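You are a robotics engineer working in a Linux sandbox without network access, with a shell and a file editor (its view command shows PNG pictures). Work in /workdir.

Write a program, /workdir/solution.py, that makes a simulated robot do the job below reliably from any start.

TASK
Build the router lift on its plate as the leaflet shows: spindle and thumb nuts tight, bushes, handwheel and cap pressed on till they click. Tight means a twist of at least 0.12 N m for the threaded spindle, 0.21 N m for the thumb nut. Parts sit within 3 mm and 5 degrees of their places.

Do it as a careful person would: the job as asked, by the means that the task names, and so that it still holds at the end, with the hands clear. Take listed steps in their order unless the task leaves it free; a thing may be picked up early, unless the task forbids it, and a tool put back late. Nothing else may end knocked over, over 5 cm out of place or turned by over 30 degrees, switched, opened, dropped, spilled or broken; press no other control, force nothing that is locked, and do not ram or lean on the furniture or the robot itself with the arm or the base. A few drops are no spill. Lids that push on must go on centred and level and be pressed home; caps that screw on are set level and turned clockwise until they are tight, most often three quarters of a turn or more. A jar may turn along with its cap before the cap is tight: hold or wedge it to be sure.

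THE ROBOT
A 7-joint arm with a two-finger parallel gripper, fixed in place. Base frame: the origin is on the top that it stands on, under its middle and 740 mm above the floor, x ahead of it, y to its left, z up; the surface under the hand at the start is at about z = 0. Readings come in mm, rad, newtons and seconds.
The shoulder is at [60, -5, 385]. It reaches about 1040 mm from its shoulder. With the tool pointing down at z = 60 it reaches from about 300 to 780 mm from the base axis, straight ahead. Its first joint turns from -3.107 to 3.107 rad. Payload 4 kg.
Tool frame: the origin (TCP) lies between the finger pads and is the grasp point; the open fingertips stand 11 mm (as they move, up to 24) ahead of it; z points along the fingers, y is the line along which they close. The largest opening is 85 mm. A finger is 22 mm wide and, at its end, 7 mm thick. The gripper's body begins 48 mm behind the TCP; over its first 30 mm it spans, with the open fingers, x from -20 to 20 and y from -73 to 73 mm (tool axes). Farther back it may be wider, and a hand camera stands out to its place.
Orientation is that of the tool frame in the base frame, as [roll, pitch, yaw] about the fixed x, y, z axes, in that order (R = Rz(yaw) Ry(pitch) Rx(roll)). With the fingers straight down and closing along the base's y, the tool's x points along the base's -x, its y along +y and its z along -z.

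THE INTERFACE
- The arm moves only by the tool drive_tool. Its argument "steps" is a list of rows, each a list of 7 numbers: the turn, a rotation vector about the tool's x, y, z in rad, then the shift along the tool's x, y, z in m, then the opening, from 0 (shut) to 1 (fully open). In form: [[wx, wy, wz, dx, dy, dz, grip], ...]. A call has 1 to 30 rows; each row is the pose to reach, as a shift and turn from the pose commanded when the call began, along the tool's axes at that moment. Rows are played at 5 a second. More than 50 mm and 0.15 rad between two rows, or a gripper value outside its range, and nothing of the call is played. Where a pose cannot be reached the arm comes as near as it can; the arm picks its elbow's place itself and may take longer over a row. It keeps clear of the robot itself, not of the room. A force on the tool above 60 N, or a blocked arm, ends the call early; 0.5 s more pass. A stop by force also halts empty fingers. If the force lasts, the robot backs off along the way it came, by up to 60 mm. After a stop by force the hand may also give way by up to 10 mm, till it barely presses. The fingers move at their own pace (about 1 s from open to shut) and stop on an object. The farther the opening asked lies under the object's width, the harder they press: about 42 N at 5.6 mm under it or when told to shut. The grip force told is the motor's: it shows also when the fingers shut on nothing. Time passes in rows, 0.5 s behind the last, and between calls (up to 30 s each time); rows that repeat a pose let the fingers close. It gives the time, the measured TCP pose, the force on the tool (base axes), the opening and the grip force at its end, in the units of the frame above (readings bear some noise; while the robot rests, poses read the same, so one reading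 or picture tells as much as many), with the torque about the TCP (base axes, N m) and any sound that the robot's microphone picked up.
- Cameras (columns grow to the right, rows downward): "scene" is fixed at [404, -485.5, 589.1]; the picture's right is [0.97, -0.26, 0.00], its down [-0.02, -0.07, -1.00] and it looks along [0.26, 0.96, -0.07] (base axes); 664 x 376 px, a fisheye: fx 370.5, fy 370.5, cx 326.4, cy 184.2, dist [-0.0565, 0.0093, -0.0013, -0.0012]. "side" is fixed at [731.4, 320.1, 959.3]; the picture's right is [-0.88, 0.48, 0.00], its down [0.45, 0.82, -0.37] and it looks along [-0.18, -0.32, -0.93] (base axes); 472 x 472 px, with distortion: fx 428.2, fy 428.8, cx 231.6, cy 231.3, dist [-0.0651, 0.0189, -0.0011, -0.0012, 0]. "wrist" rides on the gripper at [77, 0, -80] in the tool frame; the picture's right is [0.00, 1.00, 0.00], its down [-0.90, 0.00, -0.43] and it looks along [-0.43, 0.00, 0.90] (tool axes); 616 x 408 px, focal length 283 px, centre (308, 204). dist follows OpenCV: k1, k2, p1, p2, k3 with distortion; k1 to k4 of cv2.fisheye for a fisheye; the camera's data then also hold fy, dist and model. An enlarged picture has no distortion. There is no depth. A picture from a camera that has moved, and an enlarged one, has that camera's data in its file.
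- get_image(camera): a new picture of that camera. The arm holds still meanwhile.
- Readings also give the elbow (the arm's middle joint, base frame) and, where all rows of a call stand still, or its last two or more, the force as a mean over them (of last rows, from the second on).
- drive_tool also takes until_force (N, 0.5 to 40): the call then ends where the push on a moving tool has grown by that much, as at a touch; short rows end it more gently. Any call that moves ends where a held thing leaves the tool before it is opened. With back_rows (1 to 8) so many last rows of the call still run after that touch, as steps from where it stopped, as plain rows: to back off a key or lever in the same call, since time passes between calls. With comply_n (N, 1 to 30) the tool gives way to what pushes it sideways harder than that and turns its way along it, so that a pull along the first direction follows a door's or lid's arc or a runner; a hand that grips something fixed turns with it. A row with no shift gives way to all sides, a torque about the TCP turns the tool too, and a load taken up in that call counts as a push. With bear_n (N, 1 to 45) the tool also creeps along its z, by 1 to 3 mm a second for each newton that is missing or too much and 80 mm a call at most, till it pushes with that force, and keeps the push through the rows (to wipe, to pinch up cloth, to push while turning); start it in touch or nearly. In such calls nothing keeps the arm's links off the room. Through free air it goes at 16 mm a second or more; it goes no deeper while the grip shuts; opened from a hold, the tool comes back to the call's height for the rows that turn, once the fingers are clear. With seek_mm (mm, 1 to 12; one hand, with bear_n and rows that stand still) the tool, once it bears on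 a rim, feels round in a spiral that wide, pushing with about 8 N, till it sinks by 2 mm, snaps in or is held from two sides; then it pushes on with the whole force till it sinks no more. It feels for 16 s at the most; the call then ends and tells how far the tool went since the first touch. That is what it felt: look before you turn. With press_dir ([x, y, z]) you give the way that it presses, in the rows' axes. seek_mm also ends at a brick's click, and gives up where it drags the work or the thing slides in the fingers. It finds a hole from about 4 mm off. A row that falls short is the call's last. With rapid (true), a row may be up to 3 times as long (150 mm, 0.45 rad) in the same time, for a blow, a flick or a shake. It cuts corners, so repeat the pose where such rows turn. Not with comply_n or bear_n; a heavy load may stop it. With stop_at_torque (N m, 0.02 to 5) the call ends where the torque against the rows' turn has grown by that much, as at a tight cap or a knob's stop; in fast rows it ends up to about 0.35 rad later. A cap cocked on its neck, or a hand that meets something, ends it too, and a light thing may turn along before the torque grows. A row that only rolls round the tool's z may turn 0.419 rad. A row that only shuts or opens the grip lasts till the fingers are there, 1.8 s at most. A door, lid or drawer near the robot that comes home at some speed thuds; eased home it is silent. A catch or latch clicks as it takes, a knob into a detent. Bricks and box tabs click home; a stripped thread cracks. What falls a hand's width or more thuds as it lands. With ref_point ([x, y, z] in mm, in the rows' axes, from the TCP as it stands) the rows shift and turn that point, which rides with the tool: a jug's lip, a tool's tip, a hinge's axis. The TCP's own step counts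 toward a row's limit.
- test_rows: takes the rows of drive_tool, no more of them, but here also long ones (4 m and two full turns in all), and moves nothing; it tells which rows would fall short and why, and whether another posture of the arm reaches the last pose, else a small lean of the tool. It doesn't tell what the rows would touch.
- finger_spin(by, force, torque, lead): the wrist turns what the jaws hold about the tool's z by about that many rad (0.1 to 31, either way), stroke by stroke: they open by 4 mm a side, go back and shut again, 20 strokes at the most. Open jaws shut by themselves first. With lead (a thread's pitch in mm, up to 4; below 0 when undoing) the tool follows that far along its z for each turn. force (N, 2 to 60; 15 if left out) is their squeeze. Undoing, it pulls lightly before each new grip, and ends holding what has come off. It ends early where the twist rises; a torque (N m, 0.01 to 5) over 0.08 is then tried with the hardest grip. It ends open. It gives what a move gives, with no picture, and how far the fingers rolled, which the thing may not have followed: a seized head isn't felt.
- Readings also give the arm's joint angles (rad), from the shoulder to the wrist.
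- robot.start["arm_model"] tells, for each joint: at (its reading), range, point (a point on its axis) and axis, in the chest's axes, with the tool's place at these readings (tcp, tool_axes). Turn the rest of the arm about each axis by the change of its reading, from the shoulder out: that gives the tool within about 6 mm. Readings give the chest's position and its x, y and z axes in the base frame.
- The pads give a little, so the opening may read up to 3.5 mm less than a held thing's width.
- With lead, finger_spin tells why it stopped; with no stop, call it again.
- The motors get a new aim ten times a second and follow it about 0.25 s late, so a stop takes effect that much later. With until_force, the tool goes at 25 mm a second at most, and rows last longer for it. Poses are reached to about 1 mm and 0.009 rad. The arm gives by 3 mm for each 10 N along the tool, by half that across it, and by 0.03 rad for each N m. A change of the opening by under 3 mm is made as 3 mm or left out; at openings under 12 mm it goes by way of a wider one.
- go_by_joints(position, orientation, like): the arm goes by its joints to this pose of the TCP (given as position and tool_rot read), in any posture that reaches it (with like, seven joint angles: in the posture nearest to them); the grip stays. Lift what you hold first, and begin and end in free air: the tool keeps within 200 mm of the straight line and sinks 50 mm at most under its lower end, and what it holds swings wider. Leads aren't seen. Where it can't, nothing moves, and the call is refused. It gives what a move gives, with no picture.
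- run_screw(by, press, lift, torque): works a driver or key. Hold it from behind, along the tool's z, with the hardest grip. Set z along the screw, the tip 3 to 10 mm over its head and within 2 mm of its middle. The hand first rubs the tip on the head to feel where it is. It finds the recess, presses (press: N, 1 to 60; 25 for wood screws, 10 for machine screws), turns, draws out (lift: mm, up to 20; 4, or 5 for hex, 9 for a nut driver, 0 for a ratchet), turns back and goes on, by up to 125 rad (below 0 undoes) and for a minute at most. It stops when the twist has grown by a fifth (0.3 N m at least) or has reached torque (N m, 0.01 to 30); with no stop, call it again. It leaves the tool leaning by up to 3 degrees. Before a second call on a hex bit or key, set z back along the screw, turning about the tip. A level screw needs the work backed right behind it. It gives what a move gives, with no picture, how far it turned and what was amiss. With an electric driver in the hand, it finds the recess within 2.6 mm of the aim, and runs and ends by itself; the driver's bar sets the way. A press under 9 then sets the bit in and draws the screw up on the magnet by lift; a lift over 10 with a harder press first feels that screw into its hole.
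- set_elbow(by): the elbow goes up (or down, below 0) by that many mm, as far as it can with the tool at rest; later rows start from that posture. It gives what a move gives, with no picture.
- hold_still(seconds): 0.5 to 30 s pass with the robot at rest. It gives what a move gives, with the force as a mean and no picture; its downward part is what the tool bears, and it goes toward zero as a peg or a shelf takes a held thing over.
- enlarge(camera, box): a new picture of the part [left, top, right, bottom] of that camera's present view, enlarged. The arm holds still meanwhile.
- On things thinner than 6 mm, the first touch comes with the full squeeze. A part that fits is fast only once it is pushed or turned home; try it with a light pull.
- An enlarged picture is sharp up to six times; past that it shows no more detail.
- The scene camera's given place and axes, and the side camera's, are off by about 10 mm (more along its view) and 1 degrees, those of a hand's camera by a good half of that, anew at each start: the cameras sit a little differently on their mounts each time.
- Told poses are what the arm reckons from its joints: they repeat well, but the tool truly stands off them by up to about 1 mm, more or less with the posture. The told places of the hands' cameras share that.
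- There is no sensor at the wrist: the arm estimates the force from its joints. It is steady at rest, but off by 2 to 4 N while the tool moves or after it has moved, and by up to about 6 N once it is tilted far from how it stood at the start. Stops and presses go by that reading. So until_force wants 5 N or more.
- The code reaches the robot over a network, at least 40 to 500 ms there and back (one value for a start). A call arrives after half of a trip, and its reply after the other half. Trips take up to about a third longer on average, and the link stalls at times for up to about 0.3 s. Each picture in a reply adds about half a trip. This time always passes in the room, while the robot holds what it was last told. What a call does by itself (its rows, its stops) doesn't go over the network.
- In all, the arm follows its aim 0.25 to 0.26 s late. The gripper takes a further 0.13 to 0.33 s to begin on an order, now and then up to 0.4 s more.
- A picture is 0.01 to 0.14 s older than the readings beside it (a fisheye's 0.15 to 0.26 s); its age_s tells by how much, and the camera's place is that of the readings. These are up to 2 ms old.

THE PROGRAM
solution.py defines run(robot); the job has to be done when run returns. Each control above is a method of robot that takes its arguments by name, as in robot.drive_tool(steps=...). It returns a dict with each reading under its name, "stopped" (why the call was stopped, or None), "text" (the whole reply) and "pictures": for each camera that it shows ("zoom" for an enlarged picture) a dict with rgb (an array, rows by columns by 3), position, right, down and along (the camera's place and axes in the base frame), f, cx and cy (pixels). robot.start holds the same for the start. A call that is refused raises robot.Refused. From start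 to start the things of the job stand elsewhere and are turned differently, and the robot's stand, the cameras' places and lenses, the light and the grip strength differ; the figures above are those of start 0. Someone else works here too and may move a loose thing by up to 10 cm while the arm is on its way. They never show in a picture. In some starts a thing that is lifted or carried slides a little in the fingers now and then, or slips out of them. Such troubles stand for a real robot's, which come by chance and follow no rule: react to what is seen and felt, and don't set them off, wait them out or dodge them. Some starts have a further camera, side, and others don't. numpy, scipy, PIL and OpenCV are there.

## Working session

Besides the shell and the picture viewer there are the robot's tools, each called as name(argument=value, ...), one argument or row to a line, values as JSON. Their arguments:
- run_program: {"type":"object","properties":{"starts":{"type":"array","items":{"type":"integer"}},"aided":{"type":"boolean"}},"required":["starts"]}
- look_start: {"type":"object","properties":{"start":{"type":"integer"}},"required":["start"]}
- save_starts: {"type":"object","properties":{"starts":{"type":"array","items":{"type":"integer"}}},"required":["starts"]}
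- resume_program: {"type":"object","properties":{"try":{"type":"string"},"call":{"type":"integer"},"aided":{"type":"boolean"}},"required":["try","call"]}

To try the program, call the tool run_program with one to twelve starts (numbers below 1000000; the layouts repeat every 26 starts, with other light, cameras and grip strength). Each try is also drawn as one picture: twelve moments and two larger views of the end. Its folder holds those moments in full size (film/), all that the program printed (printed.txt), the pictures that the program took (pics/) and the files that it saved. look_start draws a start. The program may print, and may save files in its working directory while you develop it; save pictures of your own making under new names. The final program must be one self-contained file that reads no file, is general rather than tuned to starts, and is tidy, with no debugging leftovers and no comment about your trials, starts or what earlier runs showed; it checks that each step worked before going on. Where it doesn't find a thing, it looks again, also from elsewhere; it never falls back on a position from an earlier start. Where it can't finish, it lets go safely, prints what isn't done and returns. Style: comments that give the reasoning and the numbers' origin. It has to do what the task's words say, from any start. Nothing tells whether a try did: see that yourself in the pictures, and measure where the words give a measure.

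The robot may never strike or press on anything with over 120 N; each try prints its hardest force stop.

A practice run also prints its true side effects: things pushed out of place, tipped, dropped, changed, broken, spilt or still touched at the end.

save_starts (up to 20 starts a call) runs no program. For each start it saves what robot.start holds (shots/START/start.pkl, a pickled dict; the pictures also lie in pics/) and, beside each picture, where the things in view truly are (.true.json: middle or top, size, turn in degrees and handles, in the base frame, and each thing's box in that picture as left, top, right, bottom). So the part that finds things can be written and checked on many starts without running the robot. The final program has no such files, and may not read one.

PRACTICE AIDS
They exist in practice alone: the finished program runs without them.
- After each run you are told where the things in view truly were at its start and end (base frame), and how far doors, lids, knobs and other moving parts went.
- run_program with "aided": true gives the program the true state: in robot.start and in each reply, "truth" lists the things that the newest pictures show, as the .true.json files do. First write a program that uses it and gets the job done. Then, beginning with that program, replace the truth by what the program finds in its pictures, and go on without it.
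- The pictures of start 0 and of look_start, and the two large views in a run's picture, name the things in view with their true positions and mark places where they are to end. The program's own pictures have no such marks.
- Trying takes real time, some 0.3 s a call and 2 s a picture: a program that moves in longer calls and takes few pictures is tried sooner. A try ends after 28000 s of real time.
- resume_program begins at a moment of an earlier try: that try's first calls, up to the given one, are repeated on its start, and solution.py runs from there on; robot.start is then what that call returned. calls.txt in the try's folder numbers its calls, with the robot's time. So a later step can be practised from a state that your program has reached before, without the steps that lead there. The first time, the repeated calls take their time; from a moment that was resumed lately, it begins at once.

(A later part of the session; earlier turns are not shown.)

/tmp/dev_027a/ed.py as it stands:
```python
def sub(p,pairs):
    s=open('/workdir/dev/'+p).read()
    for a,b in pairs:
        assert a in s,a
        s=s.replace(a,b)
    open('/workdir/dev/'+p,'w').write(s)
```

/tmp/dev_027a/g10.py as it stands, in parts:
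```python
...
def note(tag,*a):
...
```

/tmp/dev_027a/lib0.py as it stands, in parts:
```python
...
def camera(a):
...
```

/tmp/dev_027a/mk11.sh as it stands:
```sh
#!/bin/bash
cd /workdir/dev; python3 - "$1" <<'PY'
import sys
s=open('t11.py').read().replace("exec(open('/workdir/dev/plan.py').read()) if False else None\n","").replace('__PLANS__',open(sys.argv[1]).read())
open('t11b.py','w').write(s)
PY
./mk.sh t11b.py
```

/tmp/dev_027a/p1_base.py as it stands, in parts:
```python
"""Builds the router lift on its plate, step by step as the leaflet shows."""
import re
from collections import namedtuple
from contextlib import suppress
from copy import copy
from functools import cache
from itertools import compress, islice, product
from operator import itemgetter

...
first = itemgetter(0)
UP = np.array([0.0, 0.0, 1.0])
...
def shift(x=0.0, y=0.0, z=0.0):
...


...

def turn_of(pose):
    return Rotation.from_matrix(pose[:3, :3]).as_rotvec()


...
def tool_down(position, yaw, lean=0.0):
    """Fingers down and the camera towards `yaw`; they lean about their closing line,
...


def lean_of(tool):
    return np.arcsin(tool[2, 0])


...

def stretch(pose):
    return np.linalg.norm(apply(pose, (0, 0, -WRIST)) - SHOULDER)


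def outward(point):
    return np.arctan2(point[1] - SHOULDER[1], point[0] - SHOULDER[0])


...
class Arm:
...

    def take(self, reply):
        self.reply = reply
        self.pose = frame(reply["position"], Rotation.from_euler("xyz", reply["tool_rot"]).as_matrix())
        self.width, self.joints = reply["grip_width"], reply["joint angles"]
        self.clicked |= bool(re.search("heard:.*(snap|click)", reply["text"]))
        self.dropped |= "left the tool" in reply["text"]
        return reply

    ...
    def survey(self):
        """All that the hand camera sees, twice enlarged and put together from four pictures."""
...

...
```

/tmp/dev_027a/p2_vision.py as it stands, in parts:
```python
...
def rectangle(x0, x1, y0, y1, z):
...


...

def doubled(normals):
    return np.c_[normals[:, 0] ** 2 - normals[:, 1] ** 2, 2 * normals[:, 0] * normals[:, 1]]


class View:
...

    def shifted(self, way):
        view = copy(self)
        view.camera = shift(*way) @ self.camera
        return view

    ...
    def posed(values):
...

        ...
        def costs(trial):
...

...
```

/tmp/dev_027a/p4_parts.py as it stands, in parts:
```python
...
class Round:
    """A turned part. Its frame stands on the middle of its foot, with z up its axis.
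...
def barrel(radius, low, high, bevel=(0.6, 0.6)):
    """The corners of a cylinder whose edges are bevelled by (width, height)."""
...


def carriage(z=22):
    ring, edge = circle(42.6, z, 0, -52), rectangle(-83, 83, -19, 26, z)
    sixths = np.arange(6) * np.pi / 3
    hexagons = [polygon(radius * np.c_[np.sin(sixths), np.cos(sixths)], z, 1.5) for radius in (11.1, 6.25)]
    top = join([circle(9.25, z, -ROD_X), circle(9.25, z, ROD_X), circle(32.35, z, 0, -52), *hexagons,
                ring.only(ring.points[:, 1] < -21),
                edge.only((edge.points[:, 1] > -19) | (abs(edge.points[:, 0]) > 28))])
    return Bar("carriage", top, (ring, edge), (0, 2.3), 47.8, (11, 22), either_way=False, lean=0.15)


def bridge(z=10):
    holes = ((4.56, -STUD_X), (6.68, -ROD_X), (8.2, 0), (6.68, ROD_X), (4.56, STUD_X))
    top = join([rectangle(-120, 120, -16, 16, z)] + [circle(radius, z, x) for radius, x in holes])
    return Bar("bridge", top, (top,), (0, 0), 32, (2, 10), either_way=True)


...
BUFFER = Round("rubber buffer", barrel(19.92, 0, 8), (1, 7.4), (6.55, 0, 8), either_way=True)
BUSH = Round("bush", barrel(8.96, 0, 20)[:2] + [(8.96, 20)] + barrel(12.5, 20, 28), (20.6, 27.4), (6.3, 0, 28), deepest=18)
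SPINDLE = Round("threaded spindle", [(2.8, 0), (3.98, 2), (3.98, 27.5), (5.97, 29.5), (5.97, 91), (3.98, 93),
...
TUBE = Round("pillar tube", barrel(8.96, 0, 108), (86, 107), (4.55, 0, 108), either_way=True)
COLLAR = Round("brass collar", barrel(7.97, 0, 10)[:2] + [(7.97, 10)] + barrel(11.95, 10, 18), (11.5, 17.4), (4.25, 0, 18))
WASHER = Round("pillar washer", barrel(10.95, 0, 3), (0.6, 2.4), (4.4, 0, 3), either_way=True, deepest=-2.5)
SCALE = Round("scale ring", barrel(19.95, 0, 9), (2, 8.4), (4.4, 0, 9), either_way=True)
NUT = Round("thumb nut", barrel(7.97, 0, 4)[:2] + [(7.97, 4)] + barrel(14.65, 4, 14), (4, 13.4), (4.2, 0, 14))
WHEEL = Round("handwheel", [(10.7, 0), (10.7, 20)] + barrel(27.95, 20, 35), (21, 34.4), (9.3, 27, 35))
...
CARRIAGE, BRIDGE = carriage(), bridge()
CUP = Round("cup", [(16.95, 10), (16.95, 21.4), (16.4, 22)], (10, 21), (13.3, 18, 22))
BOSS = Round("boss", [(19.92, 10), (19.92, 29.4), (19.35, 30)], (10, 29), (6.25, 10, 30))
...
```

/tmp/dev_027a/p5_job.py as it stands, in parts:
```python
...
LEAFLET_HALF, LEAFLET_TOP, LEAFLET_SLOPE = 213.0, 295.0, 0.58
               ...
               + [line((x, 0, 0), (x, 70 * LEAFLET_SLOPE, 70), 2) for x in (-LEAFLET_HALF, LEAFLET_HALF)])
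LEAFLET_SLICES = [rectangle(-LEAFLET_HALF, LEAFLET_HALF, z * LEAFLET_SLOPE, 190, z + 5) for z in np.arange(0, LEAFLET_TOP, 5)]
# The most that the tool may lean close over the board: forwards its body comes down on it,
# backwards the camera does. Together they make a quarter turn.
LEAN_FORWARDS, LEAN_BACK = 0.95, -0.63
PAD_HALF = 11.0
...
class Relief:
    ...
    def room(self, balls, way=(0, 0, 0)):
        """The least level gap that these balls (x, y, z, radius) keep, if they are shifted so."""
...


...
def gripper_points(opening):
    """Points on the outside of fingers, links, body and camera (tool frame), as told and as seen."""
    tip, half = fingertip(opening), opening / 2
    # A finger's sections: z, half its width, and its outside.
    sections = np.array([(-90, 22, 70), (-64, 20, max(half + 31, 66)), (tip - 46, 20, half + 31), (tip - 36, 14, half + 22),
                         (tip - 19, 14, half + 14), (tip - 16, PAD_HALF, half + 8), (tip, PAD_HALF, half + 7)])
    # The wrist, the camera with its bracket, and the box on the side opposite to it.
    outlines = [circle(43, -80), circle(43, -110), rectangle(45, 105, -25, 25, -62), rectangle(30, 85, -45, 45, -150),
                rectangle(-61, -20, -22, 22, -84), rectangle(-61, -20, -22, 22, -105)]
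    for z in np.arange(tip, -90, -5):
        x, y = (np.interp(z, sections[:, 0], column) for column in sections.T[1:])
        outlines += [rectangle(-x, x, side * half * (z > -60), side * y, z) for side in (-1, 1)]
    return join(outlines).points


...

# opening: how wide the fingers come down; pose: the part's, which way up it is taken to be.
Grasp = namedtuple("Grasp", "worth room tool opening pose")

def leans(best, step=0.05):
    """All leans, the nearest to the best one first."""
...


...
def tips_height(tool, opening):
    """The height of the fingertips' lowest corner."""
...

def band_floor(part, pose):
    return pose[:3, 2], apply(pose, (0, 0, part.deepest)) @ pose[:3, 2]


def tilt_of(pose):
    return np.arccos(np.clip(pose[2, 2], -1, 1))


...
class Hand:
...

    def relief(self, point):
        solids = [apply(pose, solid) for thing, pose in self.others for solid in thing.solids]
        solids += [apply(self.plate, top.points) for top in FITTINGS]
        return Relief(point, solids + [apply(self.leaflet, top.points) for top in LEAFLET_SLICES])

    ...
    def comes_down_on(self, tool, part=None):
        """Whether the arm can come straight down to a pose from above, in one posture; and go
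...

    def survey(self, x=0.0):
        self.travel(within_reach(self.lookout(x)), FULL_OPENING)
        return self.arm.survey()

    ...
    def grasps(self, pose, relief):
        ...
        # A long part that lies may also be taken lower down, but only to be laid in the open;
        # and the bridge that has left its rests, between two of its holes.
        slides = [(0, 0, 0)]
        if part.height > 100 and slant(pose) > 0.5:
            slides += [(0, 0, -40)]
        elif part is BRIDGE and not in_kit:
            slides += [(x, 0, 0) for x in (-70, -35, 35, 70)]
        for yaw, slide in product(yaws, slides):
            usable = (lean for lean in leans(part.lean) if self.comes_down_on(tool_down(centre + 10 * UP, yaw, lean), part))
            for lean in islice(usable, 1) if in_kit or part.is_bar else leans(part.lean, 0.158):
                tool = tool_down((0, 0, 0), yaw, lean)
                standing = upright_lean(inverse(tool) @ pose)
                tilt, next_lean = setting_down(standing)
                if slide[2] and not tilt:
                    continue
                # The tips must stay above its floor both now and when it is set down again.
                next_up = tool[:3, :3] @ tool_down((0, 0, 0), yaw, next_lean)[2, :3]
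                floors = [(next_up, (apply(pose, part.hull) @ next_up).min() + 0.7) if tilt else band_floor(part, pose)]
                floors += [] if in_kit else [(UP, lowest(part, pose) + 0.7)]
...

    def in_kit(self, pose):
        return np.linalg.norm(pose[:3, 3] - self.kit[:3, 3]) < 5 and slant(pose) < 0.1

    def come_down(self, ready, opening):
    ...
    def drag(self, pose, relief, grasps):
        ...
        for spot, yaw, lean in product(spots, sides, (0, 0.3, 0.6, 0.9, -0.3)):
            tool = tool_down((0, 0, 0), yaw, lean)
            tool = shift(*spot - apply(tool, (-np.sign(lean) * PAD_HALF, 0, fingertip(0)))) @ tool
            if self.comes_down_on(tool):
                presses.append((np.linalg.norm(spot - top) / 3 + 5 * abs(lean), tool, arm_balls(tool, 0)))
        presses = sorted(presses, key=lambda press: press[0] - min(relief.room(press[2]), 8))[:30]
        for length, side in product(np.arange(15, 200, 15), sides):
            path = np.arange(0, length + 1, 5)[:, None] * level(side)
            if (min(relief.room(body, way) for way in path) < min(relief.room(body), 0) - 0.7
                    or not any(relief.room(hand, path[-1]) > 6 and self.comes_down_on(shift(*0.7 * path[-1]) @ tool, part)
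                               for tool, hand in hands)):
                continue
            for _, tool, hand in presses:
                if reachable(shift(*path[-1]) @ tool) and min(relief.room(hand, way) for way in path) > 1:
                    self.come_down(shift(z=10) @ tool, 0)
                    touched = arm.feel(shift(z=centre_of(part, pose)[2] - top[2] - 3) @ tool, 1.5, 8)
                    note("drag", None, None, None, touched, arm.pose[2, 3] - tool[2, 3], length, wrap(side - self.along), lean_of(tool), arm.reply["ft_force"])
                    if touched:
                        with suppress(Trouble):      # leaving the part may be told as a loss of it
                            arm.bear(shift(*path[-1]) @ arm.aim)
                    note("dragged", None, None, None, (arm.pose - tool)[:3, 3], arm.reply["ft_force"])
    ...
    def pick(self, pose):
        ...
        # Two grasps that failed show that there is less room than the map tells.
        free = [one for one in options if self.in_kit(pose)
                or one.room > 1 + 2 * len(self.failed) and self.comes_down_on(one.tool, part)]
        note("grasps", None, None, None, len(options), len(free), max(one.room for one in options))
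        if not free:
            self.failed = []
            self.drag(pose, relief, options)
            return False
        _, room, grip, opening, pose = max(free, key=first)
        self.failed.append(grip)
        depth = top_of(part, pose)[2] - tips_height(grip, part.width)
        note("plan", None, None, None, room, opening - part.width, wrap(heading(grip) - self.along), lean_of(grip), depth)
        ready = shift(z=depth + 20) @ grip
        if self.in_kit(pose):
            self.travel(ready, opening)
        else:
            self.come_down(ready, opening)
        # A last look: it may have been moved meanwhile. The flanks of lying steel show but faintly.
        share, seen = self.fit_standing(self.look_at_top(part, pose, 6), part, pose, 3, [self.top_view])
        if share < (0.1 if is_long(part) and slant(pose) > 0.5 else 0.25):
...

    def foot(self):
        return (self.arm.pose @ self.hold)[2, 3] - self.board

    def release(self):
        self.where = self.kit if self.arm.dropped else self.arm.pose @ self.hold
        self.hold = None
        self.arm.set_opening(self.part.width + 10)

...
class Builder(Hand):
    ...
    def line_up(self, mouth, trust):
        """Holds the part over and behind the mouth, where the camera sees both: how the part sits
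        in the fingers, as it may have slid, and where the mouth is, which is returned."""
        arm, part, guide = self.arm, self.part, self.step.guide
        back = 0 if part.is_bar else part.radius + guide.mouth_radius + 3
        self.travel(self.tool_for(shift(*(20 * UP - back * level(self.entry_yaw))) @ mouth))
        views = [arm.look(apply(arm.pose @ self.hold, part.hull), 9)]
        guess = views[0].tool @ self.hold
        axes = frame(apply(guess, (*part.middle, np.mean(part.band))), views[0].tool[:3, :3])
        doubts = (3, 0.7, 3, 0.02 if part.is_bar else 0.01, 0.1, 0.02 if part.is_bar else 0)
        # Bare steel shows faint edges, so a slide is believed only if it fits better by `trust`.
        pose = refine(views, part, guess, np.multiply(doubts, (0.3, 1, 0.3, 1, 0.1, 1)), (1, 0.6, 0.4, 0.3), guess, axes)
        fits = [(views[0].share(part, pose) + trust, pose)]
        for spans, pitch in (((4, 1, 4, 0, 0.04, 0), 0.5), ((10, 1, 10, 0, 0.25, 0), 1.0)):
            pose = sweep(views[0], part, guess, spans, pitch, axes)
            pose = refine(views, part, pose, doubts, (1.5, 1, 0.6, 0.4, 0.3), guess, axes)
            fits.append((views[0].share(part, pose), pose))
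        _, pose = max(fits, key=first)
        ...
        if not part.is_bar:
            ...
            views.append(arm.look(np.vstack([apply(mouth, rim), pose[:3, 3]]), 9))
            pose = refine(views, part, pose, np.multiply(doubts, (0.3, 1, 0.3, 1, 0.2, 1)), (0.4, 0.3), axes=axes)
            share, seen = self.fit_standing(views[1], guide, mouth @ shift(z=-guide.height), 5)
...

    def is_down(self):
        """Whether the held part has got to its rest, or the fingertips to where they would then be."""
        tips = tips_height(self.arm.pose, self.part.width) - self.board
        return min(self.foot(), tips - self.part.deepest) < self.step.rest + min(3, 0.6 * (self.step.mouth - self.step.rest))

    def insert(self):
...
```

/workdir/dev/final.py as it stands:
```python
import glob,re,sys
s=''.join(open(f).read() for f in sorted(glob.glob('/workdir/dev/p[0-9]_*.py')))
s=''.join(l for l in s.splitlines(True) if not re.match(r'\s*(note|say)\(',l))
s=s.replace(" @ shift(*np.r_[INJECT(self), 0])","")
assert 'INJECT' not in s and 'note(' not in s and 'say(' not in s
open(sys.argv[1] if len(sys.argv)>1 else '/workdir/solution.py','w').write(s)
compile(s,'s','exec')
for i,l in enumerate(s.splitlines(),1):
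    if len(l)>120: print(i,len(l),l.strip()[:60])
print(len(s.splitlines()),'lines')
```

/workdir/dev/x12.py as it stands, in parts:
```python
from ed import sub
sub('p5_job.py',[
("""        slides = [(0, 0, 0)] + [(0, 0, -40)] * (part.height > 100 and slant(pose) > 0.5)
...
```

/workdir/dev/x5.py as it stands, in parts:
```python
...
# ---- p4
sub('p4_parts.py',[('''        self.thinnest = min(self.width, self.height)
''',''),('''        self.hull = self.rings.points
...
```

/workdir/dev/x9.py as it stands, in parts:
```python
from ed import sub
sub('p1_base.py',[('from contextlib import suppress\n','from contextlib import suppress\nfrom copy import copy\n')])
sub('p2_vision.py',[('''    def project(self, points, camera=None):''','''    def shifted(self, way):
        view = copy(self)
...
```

```bash
cd /workdir/dev; cat > x13.py <<'E'
from ed import sub
sub('p1_base.py',[
('"""Builds the router lift on its plate, step by step as the leaflet shows."""\n',
'''"""Builds the router lift on its plate, step by step as the leaflet shows.

All seeing is done with the hand camera, by fitting the outlines of the known parts to the edges in
its pictures. The plate is found first and serves to calibrate the camera. Then each part is sighted,
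taken, seen again in the fingers, felt into its place, pressed or screwed home, and checked by a look
from the side. A part that has slipped or been moved is looked for anew, and stood up if it has fallen.
"""
'''),
("def turn_of(pose):\n","def turn_of(pose):\n"),
("def lean_of(tool):\n    return","def lean_of(tool):\n    return"),
("def stretch(pose):\n","def stretch(pose):\n    \"\"\"How far the wrist is from the shoulder.\"\"\"\n"),
("def outward(point):\n","def outward(point):\n    \"\"\"The heading from the shoulder to a point.\"\"\"\n"),
("    def take(self, reply):\n","    def take(self, reply):\n        \"\"\"Keeps a reply's readings, and whether it tells of a click or of a lost part.\"\"\"\n"),
])
sub('p2_vision.py',[
("def doubled(normals):\n","def doubled(normals):\n    \"\"\"Directions in the form that the edge field has.\"\"\"\n"),
("    def shifted(self, way):\n","    def shifted(self, way):\n        \"\"\"The same picture, as if the camera had stood so much farther.\"\"\"\n"),
])
sub('p4_parts.py',[
('''def carriage(z=22):
''','''def flanged(radius, length, flange, height):
    """The corners of a sleeve with a flange of a larger radius on top."""
    return barrel(radius, 0, length)[:2] + [(radius, length)] + barrel(flange, length, height)


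def carriage(z=22):
    """A bar with the bushes' holes and the spindle's hexagon nut, and the router's ring in front."""
'''),
("def bridge(z=10):\n","def bridge(z=10):\n    \"\"\"A bar with holes for the studs, the rods and the collar.\"\"\"\n"),
('barrel(8.96, 0, 20)[:2] + [(8.96, 20)] + barrel(12.5, 20, 28)','flanged(8.96, 20, 12.5, 28)'),
('barrel(7.97, 0, 10)[:2] + [(7.97, 10)] + barrel(11.95, 10, 18)','flanged(7.97, 10, 11.95, 18)'),
('barrel(7.97, 0, 4)[:2] + [(7.97, 4)] + barrel(14.65, 4, 14)','flanged(7.97, 4, 14.65, 14)'),
('CUP = Round("cup"','# What is fixed on the plate, in the plate\'s heights.\nCUP = Round("cup"'),
])
sub('p5_job.py',[
("""LEAFLET_SLICES = [rectangle(-LEAFLET_HALF, LEAFLET_HALF, z * LEAFLET_SLOPE, 190, z + 5) for z in np.arange(0, LEAFLET_TOP, 5)]
""","""LEAFLET_SLICES = [rectangle(-LEAFLET_HALF, LEAFLET_HALF, z * LEAFLET_SLOPE, 190, z + 5)
                  for z in np.arange(0, LEAFLET_TOP, 5)]
"""),
("""    sections = np.array([(-90, 22, 70), (-64, 20, max(half + 31, 66)), (tip - 46, 20, half + 31), (tip - 36, 14, half + 22),
                         (tip - 19, 14, half + 14), (tip - 16, PAD_HALF, half + 8), (tip, PAD_HALF, half + 7)])
""","""    sections = np.array([(-90, 22, 70), (-64, 20, max(half + 31, 66)), (tip - 46, 20, half + 31),
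                         (tip - 36, 14, half + 22), (tip - 19, 14, half + 14), (tip - 16, PAD_HALF, half + 8),
                         (tip, PAD_HALF, half + 7)])
"""),
("""            usable = (lean for lean in leans(part.lean) if self.comes_down_on(tool_down(centre + 10 * UP, yaw, lean), part))
""","""            usable = (lean for lean in leans(part.lean)
                      if self.comes_down_on(tool_down(centre + 10 * UP, yaw, lean), part))
"""),
("""            if (min(relief.room(body, way) for way in path) < min(relief.room(body), 0) - 0.7
                    or not any(relief.room(hand, path[-1]) > 6 and self.comes_down_on(shift(*0.7 * path[-1]) @ tool, part)
                               for tool, hand in hands)):
                continue
""","""            blocked = min(relief.room(body, way) for way in path) < min(relief.room(body), 0) - 0.7
            roomy = (tool for tool, hand in hands if relief.room(hand, path[-1]) > 6)
            # The part lags behind the tips, so the reach has to do for 0.7 of their way.
            if blocked or not any(self.comes_down_on(shift(*0.7 * path[-1]) @ tool, part) for tool in roomy):
                continue
"""),
("""        doubts = (3, 0.7, 3, 0.02 if part.is_bar else 0.01, 0.1, 0.02 if part.is_bar else 0)
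""","""        doubts = np.array([3, 0.7, 3, 0.02 if part.is_bar else 0.01, 0.1, 0.02 if part.is_bar else 0])
"""),
("np.multiply(doubts, (0.3, 1, 0.3, 1, 0.1, 1))","doubts * (0.3, 1, 0.3, 1, 0.1, 1)"),
("np.multiply(doubts, (0.3, 1, 0.3, 1, 0.2, 1))","doubts * (0.3, 1, 0.3, 1, 0.2, 1)"),
("""        tips = tips_height(self.arm.pose, self.part.width) - self.board
        return min(self.foot(), tips - self.part.deepest) < self.step.rest + min(3, 0.6 * (self.step.mouth - self.step.rest))
""","""        step, tips = self.step, tips_height(self.arm.pose, self.part.width) - self.board
        return min(self.foot(), tips - self.part.deepest) < step.rest + min(3, 0.6 * (step.mouth - step.rest))
"""),
("        _, room, grip, opening, pose = max(free, key=first)\n","        _, _, grip, opening, pose = max(free, key=first)\n"),
('note("plan", None, None, None, room, opening','note("plan", None, None, None, max(free, key=first).room, opening'),
("def band_floor(part, pose):\n","def band_floor(part, pose):\n    \"\"\"The plane, as (normal, height), that the fingertips must stay above to put the part in.\"\"\"\n"),
("def tilt_of(pose):\n","def tilt_of(pose):\n    \"\"\"Like slant, but upside down is half a turn.\"\"\"\n"),
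("    def relief(self, point):\n","    def relief(self, point):\n        \"\"\"What stands round a point, but for the part itself.\"\"\"\n"),
("    def survey(self, x=0.0):\n","    def survey(self, x=0.0):\n        \"\"\"A picture of the whole board, from over this place along it.\"\"\"\n"),
("    def foot(self):\n","    def foot(self):\n        \"\"\"How high the held part's foot is over the board.\"\"\"\n"),
("    def release(self):\n","    def release(self):\n        \"\"\"Opens, and keeps in mind where to look for the part first.\"\"\"\n"),
("    def in_kit(self, pose):\n","    def in_kit(self, pose):\n        \"\"\"Whether the part is where the board keeps it; there the fingers are sure to have room.\"\"\"\n"),
("# opening: how wide the fingers come down; pose: the part's, which way up it is taken to be.\n",
 "# room: the gap that the hand keeps; opening: how wide the fingers come down;\n# pose: the part's, which way up it is taken to be.\n"),
])
E
python3 x13.py; python3 final.py /tmp/final.py; cat > unused.py <<'E'
import ast,sys,re
s=open('/tmp/final.py').read(); t=ast.parse(s)
loads={n.id for n in ast.walk(t) if isinstance(n,ast.Name) and isinstance(n.ctx,ast.Load)}|{n.attr for n in ast.walk(t) if isinstance(n,ast.Attribute) and isinstance(n.ctx,ast.Load)}
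for n in ast.walk(t):
    if isinstance(n,(ast.FunctionDef,ast.ClassDef)) and n.name not in loads: print('def',n.name)
    if isinstance(n,(ast.Import,ast.ImportFrom)):
        for a in n.names:
            if (a.asname or a.name) not in loads: print('import',a.name)
    if isinstance(n,ast.Attribute) and isinstance(n.ctx,ast.Store) and n.attr not in loads: print('attr',n.attr)
    if isinstance(n,ast.FunctionDef):
        l={m.id for m in ast.walk(n) if isinstance(m,ast.Name) and isinstance(m.ctx,ast.Load)}
        for m in ast.walk(n):
            if isinstance(m,ast.Name) and isinstance(m.ctx,ast.Store) and m.id not in l and m.id!='_': print('var',n.name,m.id)
        for a in n.args.args:
            if a.arg not in l and a.arg!='self': print('arg',n.name,a.arg)
for n in t.body:
    if isinstance(n,ast.Assign):
        for m in ast.walk(n):
            if isinstance(m,ast.Name) and isinstance(m.ctx,ast.Store) and m.id not in loads: print('const',m.id)
E
python3 unused.py; grep -n "\.reply" /tmp/final.py; python3 g10.py > /tmp/g10_after2.txt; diff <(sed 's/ [0-9.]* s$//' /tmp/g10_after2.txt) <(sed 's/ [0-9.]* s$//' /tmp/g10_after.txt) && echo same; grep -n -i "trial\|earlier run\|start [0-9]\|runs\b" /tmp/final.py
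```

```text
1695 lines
def run
def __init__
def __init__
arg seen_from eye
def __init__
def __init__
def __init__
arg seen_from eye
def __init__
def __init__
174:        self.reply = reply
same
452:        """For each point the clearest edge within `reach` mm that runs its way:
587:        def costs(trial):
589:            moved = posed(trial)
592:            return np.concatenate([softened(miss, reach / 3) / 0.3 for miss in misses] + [trial])
600:# axis, level with the board that the kit lies on; x runs along the row of studs and bosses, and
```

```bash
cd /workdir/dev; python3 - <<'E'
from ed import sub
sub('p2_vision.py',[("def costs(trial):","def costs(nudges):"),("moved = posed(trial)","moved = posed(nudges)"),("+ [trial])","+ [nudges])")])
sub('final.py',[("assert 'INJECT'","s=s.replace('        self.reply = reply\\n','')\nassert 'INJECT'")])
sub('p1_base.py',[("Keeps a reply's readings","Keeps a reply's readings")])
E
cat > pl4.txt <<'E'
{104:dict(carry=(8,13),lift=(6,)),
 105:dict(carry=(1,17),lift=(9,)),
 106:dict(carry=(11,14),lift=(4,)),
 107:dict(carry=(2,15),lift=(18,)),
 108:dict(carry=(9,16),lift=(13,)),
 109:dict(carry=(7,19),lift=(8,)),
 110:dict(carry=(3,12),lift=(11,)),
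 112:dict(carry=(0,18),lift=(2,)),
 113:dict(carry=(6,10),lift=(17,)),
 114:dict(carry=(8,16),lift=(5,)),
 115:dict(carry=(4,13),lift=(1,)),
 116:dict(carry=(11,17),lift=(15,))}
E
python3 final.py /tmp/final.py; ./mk11.sh pl4.txt; rm -rf /tmp/dev_027; cp -r /workdir/dev /tmp/dev_027
```

```text
1694 lines
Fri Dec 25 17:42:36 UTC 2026
```

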